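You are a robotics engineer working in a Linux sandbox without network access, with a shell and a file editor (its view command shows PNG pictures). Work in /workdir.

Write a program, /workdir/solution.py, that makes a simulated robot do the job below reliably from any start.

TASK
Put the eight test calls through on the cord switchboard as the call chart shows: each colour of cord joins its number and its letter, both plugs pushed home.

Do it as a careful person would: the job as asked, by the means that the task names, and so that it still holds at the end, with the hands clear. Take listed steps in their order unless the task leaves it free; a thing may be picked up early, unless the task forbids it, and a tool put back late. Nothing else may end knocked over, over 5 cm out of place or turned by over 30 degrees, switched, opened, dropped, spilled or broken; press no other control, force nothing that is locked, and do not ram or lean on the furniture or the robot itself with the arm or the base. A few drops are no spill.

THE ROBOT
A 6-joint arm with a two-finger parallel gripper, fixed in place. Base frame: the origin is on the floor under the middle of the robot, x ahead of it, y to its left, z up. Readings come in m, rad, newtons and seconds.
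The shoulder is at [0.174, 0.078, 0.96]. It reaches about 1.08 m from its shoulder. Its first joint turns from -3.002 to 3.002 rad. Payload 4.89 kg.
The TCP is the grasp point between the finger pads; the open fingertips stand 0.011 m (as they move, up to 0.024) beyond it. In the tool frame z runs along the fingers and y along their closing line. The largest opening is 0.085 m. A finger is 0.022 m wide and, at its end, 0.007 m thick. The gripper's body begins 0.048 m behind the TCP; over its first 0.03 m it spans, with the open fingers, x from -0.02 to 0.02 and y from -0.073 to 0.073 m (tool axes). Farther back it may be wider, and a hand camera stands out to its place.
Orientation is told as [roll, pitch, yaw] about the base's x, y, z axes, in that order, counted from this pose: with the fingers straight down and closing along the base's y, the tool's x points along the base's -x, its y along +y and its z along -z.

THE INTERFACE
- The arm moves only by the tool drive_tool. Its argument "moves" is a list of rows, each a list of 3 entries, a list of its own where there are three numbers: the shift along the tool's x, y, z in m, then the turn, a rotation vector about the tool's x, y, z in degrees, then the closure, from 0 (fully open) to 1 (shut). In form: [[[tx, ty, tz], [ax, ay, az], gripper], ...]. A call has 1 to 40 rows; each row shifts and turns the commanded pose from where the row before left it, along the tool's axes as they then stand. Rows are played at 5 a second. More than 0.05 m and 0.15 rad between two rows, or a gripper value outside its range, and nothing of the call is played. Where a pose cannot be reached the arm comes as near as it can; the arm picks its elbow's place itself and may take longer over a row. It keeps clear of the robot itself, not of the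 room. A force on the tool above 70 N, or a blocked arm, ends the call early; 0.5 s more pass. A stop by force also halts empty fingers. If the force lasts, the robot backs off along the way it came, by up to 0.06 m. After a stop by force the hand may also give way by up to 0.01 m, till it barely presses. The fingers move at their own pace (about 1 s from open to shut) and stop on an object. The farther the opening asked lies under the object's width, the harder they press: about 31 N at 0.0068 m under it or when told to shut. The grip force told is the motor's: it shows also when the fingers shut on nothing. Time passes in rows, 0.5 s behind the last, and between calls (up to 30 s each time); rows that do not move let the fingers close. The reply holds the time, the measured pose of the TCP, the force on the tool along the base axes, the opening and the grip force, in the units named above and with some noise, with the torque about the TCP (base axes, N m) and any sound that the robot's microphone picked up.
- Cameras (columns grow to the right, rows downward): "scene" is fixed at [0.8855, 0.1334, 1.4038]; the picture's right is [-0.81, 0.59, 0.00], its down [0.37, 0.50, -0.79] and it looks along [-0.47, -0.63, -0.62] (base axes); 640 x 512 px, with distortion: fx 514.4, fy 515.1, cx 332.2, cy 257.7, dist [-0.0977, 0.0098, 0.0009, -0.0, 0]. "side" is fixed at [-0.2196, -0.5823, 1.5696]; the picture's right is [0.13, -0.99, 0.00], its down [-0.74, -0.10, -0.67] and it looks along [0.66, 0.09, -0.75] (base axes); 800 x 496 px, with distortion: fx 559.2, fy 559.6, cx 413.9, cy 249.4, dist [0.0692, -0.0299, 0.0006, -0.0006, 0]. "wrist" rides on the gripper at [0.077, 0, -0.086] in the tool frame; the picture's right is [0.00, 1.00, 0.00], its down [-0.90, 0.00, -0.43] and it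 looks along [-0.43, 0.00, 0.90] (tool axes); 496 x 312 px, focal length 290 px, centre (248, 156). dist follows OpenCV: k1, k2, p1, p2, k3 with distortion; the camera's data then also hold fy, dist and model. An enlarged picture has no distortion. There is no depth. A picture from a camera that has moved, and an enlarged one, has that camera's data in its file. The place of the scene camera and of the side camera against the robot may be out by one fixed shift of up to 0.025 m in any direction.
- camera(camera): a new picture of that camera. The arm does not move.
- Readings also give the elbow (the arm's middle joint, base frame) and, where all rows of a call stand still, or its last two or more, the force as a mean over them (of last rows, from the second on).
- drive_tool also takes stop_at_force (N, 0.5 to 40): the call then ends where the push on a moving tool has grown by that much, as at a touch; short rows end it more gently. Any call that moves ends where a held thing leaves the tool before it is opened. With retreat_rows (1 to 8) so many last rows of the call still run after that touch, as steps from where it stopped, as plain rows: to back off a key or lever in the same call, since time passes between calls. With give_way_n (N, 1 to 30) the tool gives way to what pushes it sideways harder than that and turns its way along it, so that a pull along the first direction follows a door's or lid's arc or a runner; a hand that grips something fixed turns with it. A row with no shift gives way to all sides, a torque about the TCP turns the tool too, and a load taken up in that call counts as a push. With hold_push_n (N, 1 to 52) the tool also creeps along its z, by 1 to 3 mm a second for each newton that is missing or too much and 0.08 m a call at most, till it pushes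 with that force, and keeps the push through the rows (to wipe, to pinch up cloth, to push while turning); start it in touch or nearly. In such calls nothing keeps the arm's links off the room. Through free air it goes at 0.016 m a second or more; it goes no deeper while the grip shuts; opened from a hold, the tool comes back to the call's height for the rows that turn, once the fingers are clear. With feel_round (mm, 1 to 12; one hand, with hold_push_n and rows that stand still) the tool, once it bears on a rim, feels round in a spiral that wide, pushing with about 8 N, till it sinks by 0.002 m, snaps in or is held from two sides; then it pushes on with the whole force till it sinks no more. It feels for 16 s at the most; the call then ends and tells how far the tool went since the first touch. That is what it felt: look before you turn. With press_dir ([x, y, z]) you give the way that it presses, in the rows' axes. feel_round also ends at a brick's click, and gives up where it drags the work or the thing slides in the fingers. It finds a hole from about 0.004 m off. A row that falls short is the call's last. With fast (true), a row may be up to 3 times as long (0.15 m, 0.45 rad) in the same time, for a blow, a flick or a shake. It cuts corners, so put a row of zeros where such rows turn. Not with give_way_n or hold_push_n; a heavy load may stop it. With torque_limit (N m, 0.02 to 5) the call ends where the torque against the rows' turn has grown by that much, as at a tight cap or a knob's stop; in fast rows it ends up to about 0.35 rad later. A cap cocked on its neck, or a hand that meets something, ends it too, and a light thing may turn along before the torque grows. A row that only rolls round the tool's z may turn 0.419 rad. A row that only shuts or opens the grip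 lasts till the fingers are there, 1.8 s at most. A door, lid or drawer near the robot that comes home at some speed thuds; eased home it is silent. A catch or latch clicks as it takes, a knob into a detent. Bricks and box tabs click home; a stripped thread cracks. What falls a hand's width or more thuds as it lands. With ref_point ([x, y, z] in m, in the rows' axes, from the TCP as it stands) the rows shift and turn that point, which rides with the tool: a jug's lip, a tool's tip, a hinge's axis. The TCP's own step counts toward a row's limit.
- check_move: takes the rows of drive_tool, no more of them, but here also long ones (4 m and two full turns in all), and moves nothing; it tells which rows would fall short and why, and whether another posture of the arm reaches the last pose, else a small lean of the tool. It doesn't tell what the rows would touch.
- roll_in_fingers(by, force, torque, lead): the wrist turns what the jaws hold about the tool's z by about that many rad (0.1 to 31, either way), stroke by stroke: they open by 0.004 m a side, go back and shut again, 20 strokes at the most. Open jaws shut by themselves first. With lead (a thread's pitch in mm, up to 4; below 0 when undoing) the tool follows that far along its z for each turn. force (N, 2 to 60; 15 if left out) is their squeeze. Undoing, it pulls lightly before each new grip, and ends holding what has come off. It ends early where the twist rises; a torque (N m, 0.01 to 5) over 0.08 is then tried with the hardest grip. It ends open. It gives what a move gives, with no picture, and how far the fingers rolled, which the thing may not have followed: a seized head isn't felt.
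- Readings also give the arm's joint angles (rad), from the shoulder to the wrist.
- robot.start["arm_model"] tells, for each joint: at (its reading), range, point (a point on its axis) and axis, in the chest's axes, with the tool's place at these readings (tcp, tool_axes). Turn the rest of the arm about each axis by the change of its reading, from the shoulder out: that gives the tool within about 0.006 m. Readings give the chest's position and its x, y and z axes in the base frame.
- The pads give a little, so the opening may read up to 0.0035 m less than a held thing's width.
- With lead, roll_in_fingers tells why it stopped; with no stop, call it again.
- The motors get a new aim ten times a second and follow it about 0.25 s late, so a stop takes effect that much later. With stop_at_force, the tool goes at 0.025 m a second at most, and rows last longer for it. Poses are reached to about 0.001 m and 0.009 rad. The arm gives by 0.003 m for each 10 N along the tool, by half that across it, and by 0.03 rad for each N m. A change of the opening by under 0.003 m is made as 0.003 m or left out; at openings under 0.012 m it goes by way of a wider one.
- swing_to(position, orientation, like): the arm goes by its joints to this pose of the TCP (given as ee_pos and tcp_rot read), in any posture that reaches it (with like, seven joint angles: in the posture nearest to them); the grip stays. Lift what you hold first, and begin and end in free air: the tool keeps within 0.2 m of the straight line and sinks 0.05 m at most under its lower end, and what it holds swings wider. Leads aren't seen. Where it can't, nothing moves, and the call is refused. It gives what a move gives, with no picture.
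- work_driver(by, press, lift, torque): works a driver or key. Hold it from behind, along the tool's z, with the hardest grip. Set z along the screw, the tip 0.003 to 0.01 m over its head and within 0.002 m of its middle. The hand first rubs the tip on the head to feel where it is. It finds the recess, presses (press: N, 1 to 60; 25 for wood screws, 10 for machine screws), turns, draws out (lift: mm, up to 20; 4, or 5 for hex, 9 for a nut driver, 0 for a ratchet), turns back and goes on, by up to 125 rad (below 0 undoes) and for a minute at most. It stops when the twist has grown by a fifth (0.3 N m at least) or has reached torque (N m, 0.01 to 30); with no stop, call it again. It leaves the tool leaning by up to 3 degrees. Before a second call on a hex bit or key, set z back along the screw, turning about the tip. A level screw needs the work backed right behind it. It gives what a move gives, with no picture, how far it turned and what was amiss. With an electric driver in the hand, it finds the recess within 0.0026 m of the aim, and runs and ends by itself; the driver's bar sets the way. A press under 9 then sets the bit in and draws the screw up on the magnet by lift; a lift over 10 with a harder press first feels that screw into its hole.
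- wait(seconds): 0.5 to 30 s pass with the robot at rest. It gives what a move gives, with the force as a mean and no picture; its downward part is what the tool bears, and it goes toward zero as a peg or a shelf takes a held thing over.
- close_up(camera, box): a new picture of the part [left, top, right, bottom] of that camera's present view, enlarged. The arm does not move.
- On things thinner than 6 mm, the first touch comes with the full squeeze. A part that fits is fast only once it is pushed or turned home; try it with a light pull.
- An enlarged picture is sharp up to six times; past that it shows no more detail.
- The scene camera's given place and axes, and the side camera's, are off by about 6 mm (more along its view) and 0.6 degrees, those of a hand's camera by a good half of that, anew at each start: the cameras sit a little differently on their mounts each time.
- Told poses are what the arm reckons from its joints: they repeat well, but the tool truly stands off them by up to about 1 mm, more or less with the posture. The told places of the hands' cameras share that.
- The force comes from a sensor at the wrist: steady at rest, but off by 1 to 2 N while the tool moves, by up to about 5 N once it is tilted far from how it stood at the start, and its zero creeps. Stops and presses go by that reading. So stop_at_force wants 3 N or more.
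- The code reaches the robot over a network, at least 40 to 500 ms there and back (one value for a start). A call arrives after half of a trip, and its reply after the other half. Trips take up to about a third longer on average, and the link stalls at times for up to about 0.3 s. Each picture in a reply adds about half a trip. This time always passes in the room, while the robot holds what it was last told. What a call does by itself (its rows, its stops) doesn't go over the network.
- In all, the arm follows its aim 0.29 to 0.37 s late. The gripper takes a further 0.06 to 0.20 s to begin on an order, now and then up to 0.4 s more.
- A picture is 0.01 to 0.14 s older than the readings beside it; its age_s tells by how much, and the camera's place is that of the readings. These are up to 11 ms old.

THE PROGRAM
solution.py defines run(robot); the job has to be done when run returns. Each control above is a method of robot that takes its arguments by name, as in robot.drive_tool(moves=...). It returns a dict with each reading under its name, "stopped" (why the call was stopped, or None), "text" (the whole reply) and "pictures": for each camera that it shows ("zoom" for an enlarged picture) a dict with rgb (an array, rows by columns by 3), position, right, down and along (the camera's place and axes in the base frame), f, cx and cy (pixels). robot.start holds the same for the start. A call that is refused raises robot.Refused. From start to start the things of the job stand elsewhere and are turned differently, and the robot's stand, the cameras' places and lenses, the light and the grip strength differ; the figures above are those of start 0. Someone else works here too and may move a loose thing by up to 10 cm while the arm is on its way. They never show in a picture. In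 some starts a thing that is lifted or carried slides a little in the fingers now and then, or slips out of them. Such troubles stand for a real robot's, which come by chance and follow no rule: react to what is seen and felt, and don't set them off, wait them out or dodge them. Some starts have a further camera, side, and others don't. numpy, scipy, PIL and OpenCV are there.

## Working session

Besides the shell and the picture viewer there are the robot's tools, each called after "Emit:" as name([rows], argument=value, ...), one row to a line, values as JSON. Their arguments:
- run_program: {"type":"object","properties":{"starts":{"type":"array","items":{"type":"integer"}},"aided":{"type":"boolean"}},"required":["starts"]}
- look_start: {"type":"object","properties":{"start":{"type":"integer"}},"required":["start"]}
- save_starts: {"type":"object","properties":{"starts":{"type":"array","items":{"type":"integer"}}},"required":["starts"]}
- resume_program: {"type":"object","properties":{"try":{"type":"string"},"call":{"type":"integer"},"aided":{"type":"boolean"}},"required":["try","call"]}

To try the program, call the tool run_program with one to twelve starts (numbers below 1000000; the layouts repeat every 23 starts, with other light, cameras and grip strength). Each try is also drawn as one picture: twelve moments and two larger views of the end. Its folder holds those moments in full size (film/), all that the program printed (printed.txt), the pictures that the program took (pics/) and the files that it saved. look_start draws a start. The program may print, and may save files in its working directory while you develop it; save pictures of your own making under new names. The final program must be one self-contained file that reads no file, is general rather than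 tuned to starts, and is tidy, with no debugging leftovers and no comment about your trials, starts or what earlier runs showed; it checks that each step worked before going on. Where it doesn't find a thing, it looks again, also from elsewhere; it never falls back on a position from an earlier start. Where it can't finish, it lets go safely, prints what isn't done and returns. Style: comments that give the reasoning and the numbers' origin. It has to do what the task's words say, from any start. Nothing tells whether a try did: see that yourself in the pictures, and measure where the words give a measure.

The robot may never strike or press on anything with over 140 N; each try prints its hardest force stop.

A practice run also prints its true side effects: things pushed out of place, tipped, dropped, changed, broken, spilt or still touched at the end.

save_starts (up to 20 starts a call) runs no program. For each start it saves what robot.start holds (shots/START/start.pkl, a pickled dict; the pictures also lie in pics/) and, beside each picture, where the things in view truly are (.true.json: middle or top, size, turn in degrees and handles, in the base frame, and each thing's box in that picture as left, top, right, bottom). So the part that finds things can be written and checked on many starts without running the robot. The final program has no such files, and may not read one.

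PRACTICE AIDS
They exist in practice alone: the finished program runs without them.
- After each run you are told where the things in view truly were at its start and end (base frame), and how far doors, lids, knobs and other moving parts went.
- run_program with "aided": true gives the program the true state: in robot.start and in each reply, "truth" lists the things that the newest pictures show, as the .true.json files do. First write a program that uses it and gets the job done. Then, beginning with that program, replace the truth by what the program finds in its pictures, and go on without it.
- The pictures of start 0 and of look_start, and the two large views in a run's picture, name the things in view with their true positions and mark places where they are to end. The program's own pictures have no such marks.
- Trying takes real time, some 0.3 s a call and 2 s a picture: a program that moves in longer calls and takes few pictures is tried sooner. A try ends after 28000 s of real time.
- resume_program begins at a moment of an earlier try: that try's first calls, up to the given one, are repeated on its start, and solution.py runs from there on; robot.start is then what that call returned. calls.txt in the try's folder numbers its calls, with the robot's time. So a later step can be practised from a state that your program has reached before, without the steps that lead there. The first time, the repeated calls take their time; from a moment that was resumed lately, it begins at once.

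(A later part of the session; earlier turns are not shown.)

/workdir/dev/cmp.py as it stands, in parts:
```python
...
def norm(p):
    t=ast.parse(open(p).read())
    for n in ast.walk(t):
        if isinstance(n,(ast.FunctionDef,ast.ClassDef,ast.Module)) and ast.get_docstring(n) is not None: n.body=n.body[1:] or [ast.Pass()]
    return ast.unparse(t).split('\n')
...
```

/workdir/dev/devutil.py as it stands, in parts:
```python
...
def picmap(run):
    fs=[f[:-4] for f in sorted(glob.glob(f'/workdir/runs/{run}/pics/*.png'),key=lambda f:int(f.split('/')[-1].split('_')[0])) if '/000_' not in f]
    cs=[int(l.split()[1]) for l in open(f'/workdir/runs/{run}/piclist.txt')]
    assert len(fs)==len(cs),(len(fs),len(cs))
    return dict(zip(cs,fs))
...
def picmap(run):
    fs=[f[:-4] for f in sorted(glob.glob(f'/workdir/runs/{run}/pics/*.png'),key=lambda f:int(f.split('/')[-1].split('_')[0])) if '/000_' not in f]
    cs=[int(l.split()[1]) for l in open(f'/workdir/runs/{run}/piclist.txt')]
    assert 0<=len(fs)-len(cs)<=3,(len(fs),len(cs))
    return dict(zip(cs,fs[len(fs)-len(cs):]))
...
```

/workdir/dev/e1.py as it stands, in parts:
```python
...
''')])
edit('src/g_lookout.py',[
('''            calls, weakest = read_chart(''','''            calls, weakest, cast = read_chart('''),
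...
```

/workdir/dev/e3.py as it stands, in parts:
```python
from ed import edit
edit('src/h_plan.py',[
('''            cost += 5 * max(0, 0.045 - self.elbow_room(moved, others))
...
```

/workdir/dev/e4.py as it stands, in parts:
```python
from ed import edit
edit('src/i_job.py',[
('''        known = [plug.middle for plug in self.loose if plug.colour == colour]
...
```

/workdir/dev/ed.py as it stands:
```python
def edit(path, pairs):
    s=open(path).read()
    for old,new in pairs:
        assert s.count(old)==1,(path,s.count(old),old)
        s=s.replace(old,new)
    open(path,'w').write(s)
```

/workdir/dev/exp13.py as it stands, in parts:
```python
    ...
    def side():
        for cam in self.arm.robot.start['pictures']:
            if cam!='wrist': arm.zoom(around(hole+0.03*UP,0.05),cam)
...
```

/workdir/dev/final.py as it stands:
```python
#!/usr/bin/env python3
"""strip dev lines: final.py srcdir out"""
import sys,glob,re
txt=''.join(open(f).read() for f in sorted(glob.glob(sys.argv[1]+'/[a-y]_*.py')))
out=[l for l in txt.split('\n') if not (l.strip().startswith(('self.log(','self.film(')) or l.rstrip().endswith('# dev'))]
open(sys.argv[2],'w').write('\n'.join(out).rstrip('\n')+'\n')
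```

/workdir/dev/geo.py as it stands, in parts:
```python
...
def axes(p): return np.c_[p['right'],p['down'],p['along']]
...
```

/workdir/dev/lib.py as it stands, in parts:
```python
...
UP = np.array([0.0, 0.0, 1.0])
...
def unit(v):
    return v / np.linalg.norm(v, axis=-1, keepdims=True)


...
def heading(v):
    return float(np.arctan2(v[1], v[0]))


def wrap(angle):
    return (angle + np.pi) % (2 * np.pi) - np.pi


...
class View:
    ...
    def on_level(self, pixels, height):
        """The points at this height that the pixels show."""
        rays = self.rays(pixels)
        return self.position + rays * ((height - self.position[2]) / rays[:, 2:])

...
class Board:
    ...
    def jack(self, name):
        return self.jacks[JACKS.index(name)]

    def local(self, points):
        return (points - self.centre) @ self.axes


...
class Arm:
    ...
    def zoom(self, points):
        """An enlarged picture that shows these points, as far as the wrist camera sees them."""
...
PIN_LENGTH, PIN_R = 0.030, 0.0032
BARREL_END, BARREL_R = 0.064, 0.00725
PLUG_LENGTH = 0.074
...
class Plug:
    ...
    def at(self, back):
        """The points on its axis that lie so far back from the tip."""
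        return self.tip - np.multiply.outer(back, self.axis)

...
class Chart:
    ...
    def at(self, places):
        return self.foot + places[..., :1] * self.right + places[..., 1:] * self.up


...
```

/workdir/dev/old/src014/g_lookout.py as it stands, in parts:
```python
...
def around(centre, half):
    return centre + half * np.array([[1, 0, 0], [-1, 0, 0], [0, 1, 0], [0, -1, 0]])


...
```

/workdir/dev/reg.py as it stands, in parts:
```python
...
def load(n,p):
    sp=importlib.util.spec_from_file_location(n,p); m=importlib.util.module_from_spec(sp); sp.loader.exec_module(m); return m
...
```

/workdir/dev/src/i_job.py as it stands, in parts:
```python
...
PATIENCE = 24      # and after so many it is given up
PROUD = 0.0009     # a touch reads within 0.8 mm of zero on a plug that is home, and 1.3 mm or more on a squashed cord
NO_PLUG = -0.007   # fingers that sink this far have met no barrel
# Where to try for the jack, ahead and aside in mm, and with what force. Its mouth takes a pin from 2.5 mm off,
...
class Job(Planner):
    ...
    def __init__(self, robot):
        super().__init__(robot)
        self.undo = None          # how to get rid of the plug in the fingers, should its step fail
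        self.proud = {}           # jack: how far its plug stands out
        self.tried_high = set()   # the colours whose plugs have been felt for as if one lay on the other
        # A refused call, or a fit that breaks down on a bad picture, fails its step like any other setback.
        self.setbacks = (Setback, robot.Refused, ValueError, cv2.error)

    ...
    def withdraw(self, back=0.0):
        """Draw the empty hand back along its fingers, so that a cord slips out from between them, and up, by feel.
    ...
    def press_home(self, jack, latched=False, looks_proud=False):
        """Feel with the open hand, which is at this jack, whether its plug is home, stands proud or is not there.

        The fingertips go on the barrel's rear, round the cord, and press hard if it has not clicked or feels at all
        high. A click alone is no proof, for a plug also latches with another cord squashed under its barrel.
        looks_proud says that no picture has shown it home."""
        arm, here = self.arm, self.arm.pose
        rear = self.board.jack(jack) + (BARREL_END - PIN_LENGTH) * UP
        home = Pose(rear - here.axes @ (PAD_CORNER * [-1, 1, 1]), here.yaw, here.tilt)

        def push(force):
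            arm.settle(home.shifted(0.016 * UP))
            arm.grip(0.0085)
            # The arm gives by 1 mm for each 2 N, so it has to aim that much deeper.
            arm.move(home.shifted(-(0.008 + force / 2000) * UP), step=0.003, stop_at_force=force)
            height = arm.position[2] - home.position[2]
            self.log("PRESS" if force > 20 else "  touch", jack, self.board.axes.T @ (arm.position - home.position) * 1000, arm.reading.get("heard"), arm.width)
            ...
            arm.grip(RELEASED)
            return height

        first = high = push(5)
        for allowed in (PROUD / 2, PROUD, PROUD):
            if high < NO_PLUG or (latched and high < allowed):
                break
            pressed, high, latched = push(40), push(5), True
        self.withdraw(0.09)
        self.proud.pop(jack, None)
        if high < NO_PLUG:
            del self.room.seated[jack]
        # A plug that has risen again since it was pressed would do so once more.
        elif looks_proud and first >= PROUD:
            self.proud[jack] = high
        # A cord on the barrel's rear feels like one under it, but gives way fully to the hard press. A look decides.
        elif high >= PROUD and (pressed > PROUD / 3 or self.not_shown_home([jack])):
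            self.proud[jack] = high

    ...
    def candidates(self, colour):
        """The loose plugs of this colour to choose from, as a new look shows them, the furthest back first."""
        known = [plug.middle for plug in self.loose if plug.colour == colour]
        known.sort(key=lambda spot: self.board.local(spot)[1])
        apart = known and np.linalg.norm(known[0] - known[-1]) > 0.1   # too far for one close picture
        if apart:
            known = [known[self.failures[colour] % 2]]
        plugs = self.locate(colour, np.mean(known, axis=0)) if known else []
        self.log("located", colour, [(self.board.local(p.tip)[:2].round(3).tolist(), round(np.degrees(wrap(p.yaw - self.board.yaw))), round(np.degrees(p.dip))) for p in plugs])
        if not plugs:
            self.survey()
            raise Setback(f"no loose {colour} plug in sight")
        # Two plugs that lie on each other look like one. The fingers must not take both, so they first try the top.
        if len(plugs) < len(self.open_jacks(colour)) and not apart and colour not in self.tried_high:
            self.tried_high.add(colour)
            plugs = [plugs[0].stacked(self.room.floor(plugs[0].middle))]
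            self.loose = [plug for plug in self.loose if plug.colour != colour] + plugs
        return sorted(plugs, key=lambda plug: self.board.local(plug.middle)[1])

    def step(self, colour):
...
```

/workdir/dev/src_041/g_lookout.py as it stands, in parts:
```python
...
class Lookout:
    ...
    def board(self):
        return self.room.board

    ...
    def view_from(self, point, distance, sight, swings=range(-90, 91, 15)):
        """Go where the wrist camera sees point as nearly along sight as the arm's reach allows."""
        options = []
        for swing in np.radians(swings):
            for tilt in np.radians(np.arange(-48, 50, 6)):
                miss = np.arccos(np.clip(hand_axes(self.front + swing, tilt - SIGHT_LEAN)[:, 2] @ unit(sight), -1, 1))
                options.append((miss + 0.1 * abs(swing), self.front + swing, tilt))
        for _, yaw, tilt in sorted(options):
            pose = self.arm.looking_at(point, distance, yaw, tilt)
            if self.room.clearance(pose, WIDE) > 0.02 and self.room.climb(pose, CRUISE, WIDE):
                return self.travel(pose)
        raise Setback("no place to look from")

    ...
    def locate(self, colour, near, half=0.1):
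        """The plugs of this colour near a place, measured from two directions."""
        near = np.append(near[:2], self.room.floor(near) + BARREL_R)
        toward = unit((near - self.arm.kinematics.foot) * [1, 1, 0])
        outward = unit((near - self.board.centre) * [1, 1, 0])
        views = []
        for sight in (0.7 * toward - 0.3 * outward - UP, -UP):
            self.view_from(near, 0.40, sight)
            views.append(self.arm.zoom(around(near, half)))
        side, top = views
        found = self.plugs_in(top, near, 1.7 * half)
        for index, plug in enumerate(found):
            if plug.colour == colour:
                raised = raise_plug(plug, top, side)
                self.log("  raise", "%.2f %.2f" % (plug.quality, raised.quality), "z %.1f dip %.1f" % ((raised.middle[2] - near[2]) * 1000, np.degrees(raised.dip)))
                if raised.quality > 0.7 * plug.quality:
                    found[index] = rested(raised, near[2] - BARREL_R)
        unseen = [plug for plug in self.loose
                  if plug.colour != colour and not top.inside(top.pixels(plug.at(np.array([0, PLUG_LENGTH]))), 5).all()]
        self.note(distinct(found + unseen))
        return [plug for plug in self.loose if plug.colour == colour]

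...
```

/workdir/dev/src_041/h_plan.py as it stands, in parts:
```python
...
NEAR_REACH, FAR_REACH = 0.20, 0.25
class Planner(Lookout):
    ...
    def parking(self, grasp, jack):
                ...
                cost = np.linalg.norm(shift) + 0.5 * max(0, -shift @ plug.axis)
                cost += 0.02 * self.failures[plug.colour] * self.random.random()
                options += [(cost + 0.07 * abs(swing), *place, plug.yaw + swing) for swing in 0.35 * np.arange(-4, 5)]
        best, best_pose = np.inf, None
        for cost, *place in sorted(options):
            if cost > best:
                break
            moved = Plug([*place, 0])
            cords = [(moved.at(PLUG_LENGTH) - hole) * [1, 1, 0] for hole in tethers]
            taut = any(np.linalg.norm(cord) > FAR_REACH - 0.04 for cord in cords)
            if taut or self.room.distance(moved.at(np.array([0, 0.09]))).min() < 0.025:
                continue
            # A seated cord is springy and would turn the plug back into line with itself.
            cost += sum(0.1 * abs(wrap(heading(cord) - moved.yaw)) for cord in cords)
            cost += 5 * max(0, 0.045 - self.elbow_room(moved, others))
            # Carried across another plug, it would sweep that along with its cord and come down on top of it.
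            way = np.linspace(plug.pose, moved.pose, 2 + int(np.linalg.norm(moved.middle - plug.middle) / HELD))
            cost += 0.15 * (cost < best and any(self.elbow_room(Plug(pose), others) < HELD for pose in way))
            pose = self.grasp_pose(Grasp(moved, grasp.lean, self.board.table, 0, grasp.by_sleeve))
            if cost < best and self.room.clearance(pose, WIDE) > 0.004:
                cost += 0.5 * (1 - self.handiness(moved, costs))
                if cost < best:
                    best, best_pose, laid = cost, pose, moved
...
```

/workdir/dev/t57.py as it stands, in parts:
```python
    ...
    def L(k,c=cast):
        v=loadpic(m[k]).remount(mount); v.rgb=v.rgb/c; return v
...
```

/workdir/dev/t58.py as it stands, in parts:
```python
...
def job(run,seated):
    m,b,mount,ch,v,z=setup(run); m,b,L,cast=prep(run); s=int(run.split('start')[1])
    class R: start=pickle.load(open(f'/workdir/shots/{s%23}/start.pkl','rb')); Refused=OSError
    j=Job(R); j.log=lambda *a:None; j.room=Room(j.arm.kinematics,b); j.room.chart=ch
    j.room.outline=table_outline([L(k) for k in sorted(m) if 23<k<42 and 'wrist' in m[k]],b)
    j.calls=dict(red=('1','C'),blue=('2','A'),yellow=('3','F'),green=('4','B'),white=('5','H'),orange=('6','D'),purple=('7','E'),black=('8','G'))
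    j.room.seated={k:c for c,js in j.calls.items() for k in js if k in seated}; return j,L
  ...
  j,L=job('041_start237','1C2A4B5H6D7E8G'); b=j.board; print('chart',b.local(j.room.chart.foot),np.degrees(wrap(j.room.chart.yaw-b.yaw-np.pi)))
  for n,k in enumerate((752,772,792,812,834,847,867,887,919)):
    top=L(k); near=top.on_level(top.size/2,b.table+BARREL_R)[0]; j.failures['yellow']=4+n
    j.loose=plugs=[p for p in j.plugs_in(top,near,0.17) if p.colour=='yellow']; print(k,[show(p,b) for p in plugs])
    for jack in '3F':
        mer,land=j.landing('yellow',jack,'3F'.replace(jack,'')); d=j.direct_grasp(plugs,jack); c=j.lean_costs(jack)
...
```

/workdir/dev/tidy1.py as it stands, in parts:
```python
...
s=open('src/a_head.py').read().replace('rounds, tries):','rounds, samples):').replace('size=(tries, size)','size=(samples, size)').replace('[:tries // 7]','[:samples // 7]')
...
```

```bash
cd /workdir/dev; cat > e5.py <<'E'
from ed import edit
edit('src/i_job.py',[
('''PROUD = 0.0009     # a touch reads within 0.8 mm of zero on a plug that is home, and 1.3 mm or more on a squashed cord
''','''PROUD = 0.0009     # touches on plugs that are home agree to 0.4 mm; a squashed cord under one adds 1.2 mm or more
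'''),
('''        self.tried_high = set() ''','''        self.felt = [0.001]       # how high the seated plugs felt; the first gets the benefit of the doubt
        self.tried_high = set() '''),
('''        arm, here = self.arm, self.arm.pose
        rear = self.board.jack(jack) + (BARREL_END - PIN_LENGTH) * UP
''','''        # Pictures give the board's height to about 1 mm only, so the plugs that were felt before set the zero.
        arm, here, zero = self.arm, self.arm.pose, np.median(self.felt)
        rear = self.board.jack(jack) + (BARREL_END - PIN_LENGTH + zero) * UP
'''),
('''        self.withdraw(0.09)
        self.proud.pop(jack, None)
''','''        self.withdraw(0.09)
        if abs(zero + high) < 0.002:   # more than that is no error of the pictures
            self.felt.append(zero + high)
        self.proud.pop(jack, None)
'''),
('''        return sorted(plugs, key=lambda plug: self.board.local(plug.middle)[1])
''','''        # A plug that is half hidden scores about half, and may be seen the wrong way round.
        clear = [plug for plug in plugs if plug.score > 0.6 * max(other.score for other in plugs)]
        return sorted(clear, key=lambda plug: self.board.local(plug.middle)[1])
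''')])
edit('src/g_lookout.py',[
('''        for index, plug in enumerate(found):
            if plug.colour == colour:
''','''        # Where the arm's reach left it much the same view twice, they tell no height, and plugs count as lying flat.
        two_sides = np.linalg.norm(top.position - side.position) > 0.08
        for index, plug in enumerate(found):
            if plug.colour == colour and two_sides:
''')])
edit('src/h_plan.py',[
('''        options = []
        for x, y in product(np.arange(-0.46''','''        # A cord is springy and turns its plug back into line with itself. A loose one may give instead, so with it that
        # counts only once a move has not helped. It drags on the table from about 0.2 m behind the tip.
        root, spring = (tethers[0], 0.1) if tethers else (plug.at(0.2), 0.3 * (self.failures[plug.colour] > 0))
        options = []
        for x, y in product(np.arange(-0.46'''),
('''            cords = [(moved.at(PLUG_LENGTH) - hole) * [1, 1, 0] for hole in tethers]
            taut = any(np.linalg.norm(cord) > FAR_REACH - 0.04 for cord in cords)
''','''            cord = (moved.at(PLUG_LENGTH) - root)[:2]
            taut = tethers and np.linalg.norm(cord) > FAR_REACH - 0.04
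'''),
('''            # A seated cord is springy and would turn the plug back into line with itself.
            cost += sum(0.1 * abs(wrap(heading(cord) - moved.yaw)) for cord in cords)
''','''            cost += spring * abs(wrap(heading(cord) - moved.yaw))
''')])
E
python3 e5.py; ./build.sh; sed -i "s/enumerate((752,772,792,812,834,847,867,887,919))/enumerate((410,430,450,752,772,792,812,834,847,867,887))/; s/=4+n/=min(n,2)/; s/if p.colour=='yellow'\]; print/if p.colour=='yellow' and p.score>0.5]; print/; s/for jack in '3F':/for jack in '3':/" t58.py; time python3 t58.py
cat > t59.py <<'E'
from devutil import *
import subprocess,re
B=[]
for run in sorted(glob.glob('../runs/041_*')+glob.glob('../runs/03[67]_*')):
    run=run.split('/')[-1]; m=picmap(run); C=[l.split()[3] for l in open(f'../runs/{run}/calls.txt')]; s=''.join({'camera':'C','close_up':'z','wait':'w'}.get(c,'.') for c in C)
    for x in re.finditer(r'z\.z\.\.+w\.z',s):
        k=x.start()+1
        P=[np.array(json.load(open(m[q]+'.json'))['position']) for q in (k,k+2)]; B.append(np.linalg.norm(P[0]-P[1]))
print(len(B),np.histogram(B,np.arange(0,0.42,0.02))[0])
E
python3 t59.py
```

```text
chart [ 0.0434 -0.2547 -0.06  ] 5.999999999999983
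410 ['yellow [-172.4, -181.1, -0.0] y4 d0 s0.92 q0.92', 'yellow [-175.9, -137.4, -0.0] y4 d0 s0.91 q0.91']
   3 0.49 [45. 50. 55. 60.] None h0.13 park -20 [-240.0, -100.0, 0.0] y-35 d0 h0.99
430 ['yellow [-223.6, -91.8, -0.0] y17 d0 s0.85 q0.85']
   3 0.48 [45. 50. 55. 60.] None h0.30 park -20 [40.0, -160.0, 0.0] y-2 d0 h0.99
450 ['yellow [-173.5, -179.8, -0.0] y0 d0 s0.92 q0.92']
   3 0.46 [45. 50. 55. 60.] None h0.13 park -20 [60.0, -160.0, 0.0] y0 d0 h0.99
752 ['yellow [-139.7, -158.3, -0.0] y11 d0 s0.90 q0.90']
   3 0.45 [45. 50. 55. 60.] None h0.30 park -20 [20.0, -180.0, 0.0] y-8 d0 h0.99
772 ['yellow [-180.4, -138.1, -0.0] y1 d0 s0.93 q0.93']
   3 0.45 [45. 50. 55. 60.] None h0.30 park 8 [-60.0, -180.0, 0.0] y-18 d0 h0.99
792 ['yellow [-180.8, -138.3, -0.0] y11 d0 s0.93 q0.93']
   3 0.48 [45. 50. 55. 60.] None h0.30 park -20 [40.0, -180.0, 0.0] y-8 d0 h0.99
812 ['yellow [-198.1, -120.6, -0.0] y10 d0 s0.92 q0.92']
   3 0.43 [45. 50. 55. 60.] None h0.30 park -20 [40.0, -180.0, 0.0] y-10 d0 h0.99
834 ['yellow [-239.1, -119.8, -0.0] y-2 d0 s0.93 q0.93']
   3 0.41 [45. 50. 55. 60.] None h0.30 park -20 [-180.0, -140.0, 0.0] y-22 d0 h0.99
847 ['yellow [-282.5, -11.2, -0.0] y40 d0 s0.89 q0.89']
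   3 0.42 [45. 50. 55. 60.] None h0.30 park -8 [-240.0, 80.0, 0.0] y20 d0 h0.99
867 ['yellow [-312.2, 22.3, -0.0] y25 d0 s0.87 q0.87']
   3 0.45 [45. 50. 55. 60.] None h0.30 park 20 [-220.0, 80.0, 0.0] y25 d0 h0.99
887 ['yellow [-333.1, 42.0, -0.0] y31 d0 s0.87 q0.87']
   3 0.45 [45. 50. 55. 60.] None h0.30 park 20 [-260.0, 80.0, 0.0] y11 d0 h0.99
656 [ 16   0  43   4   9   0   0   0 126  12 277   3 150   0  15   0   1   0   0   0]
real	0m38.484s
user	0m36.254s
sys	0m0.256s
```

```bash
cd /workdir/dev; cat > e6.py <<'E'
from ed import edit
edit('src/g_lookout.py',[
('''        # Where the arm's reach left it much the same view twice, they tell no height, and plugs count as lying flat.
        two_sides = np.linalg.norm(top.position - side.position) > 0.08
        for index, plug in enumerate(found):
            if plug.colour == colour and two_sides:
''','''        for index, plug in enumerate(found):
            if plug.colour == colour:
'''),
('''        views = []
        for sight in (0.7 * toward - 0.3 * outward - UP, -UP):
            self.view_from(near, 0.40, sight)
            views.append(self.arm.zoom(around(near, half)))
        side, top = views
''','''
        def picture(slant):
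            self.view_from(near, 0.40, slant - UP)
            return self.arm.zoom(around(near, half))

        side, top = picture(0.7 * toward - 0.3 * outward), picture(0)
        # The arm's reach may leave under 12 degrees between the two, too little for a height. Then it tries sideways.
        for way in (1, -1):
            if np.linalg.norm(top.position - side.position) < 0.08:
                side = picture(way * np.cross(UP, toward))
''')])
E
python3 e6.py; ./build.sh; cat > t60.py <<'E'
from t58 import *
import re
def work(run):
    m=picmap(run); C=[l.split()[3] for l in open(f'../runs/{run}/calls.txt')]; s=''.join({'camera':'C','close_up':'z','wait':'w'}.get(c,'.') for c in C); j=None; out=[]
    for x in re.finditer(r'z\.z\.\.+w\.z',s):
        k=x.start()+1
        P=[np.array(json.load(open(m[q]+'.json'))['position']) for q in (k,k+2)]
        if np.linalg.norm(P[0]-P[1])<0.08 and s[k-3]!='C' or np.linalg.norm(P[0]-P[1])<0.08:
            if j is None: j,L=job(run,''); j.travel=lambda pose:pose
            top=L(k+2); near=top.on_level(top.size/2,j.board.table+BARREL_R)[0]; toward=unit((near-j.arm.kinematics.foot)*[1,1,0]); r=[]
            for way in (1,-1):
                p=j.view_from(near,0.4,way*np.cross(UP,toward)-UP); c=p.position+p.axes@j.arm.camera[0]; r.append('%.2f/%d'%(np.linalg.norm(c-top.position),np.degrees(np.arccos(unit(c-near)[2]))))
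            out.append(','.join(r))
    return run[9:]+' '+'  '.join(out)
if __name__=='__main__':
    cv2.setNumThreads(1)
    with Pool(2) as P: print('\n'.join(P.map(work,[r.split('/')[-1] for r in sorted(glob.glob('../runs/041_*')+glob.glob('../runs/036_*'))],1)))
E
python3 t60.py
```

```text
100 
101 0.28/42,0.25/42
102 
103 0.26/35,0.27/42
104 0.20/42,0.32/41
105 
106 0.22/35,0.28/48  0.24/41,0.28/48
107 
108 0.29/42,0.19/41  0.25/42,0.27/41  0.32/42,0.20/41  0.28/42,0.23/42  0.28/42,0.24/42
109 
110 0.28/42,0.34/60  0.28/42,0.27/48  0.28/42,0.23/42  0.24/42,0.31/42  0.28/42,0.23/42  0.32/42,0.23/42
111 
229 0.38/54,0.21/42  0.32/42,0.24/42  0.32/42,0.24/42  0.32/42,0.24/42
230 0.24/42,0.28/42
231 0.29/42,0.24/42  0.28/42,0.28/42  0.28/42,0.28/48  0.29/42,0.24/42  0.28/41,0.35/54  0.29/42,0.24/42  0.28/42,0.27/42
232 0.25/42,0.30/41  0.25/42,0.27/42  0.25/42,0.30/41  0.28/42,0.30/42  0.22/30,0.31/42
233 
234 
235 0.28/42,0.28/42  0.28/42,0.27/42
236 
237 0.31/48,0.29/42  0.28/42,0.29/42  0.20/41,0.35/48  0.27/42,0.28/42  0.25/42,0.28/41
238 
239 0.28/41,0.25/42
240 
```

```bash
cd /workdir/dev; rm -rf src_042; cp -r src src_042; python3 final.py src /tmp/new.py; awk 'length>120 {print FILENAME": "FNR": "length}' /tmp/new.py; python3 reg.py | cut -c1-80; cp /tmp/new.py ../solution.py; cp /tmp/new.py final_042.py; diff final_041.py ../solution.py
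```

```text
undefined top x
undefined top row
unused def run
035_start45 [False, True, True, True, True]
({'red': ('1', 'C'), 'blue': ('2', 'A'), 'yellow': ('3', 'F'), 'green': ('4', 'B
({'red': ('1', 'C'), 'blue': ('2', 'A'), 'yellow': ('3', 'F'), 'green': ('4', 'B
035_start60 [False, True, True, True, True]
({'red': ('1', 'C'), 'blue': ('2', 'A'), 'yellow': ('3', 'F'), 'green': ('4', 'B
({'red': ('1', 'C'), 'blue': ('2', 'A'), 'yellow': ('3', 'F'), 'green': ('4', 'B
1343,1347c1343,1352
<         views = []
<         for sight in (0.7 * toward - 0.3 * outward - UP, -UP):
<             self.view_from(near, 0.40, sight)
<             views.append(self.arm.zoom(around(near, half)))
<         side, top = views
---
> 
>         def picture(slant):
>             self.view_from(near, 0.40, slant - UP)
>             return self.arm.zoom(around(near, half))
> 
>         side, top = picture(0.7 * toward - 0.3 * outward), picture(0)
>         # The arm's reach may leave under 12 degrees between the two, too little for a height. Then it tries sideways.
>         for way in (1, -1):
>             if np.linalg.norm(top.position - side.position) < 0.08:
>                 side = picture(way * np.cross(UP, toward))
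1516a1522,1524
>         # A cord is springy and turns its plug back into line with itself. A loose one may give instead, so with it that
>         # counts only once a move has not helped. It drags on the table from about 0.2 m behind the tip.
>         root, spring = (tethers[0], 0.1) if tethers else (plug.at(0.2), 0.3 * (self.failures[plug.colour] > 0))
1531,1532c1539,1540
<             cords = [(moved.at(PLUG_LENGTH) - hole) * [1, 1, 0] for hole in tethers]
<             taut = any(np.linalg.norm(cord) > FAR_REACH - 0.04 for cord in cords)
---
>             cord = (moved.at(PLUG_LENGTH) - root)[:2]
>             taut = tethers and np.linalg.norm(cord) > FAR_REACH - 0.04
1535,1536c1543
<             # A seated cord is springy and would turn the plug back into line with itself.
<             cost += sum(0.1 * abs(wrap(heading(cord) - moved.yaw)) for cord in cords)
---
>             cost += spring * abs(wrap(heading(cord) - moved.yaw))
1568c1575
< PROUD = 0.0009     # a touch reads within 0.8 mm of zero on a plug that is home, and 1.3 mm or more on a squashed cord
---
> PROUD = 0.0009     # touches on plugs that are home agree to 0.4 mm; a squashed cord under one adds 1.2 mm or more
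1581a1589
>         self.felt = [0.001]       # how high the seated plugs felt; the first gets the benefit of the doubt
1749,1750c1757,1759
<         arm, here = self.arm, self.arm.pose
<         rear = self.board.jack(jack) + (BARREL_END - PIN_LENGTH) * UP
---
>         # Pictures give the board's height to about 1 mm only, so the plugs that were felt before set the zero.
>         arm, here, zero = self.arm, self.arm.pose, np.median(self.felt)
>         rear = self.board.jack(jack) + (BARREL_END - PIN_LENGTH + zero) * UP
1768a1778,1779
>         if abs(zero + high) < 0.002:   # more than that is no error of the pictures
>             self.felt.append(zero + high)
1872c1883,1885
<         return sorted(plugs, key=lambda plug: self.board.local(plug.middle)[1])
---
>         # A plug that is half hidden scores about half, and may be seen the wrong way round.
>         clear = [plug for plug in plugs if plug.score > 0.6 * max(other.score for other in plugs)]
>         return sorted(clear, key=lambda plug: self.board.local(plug.middle)[1])
```

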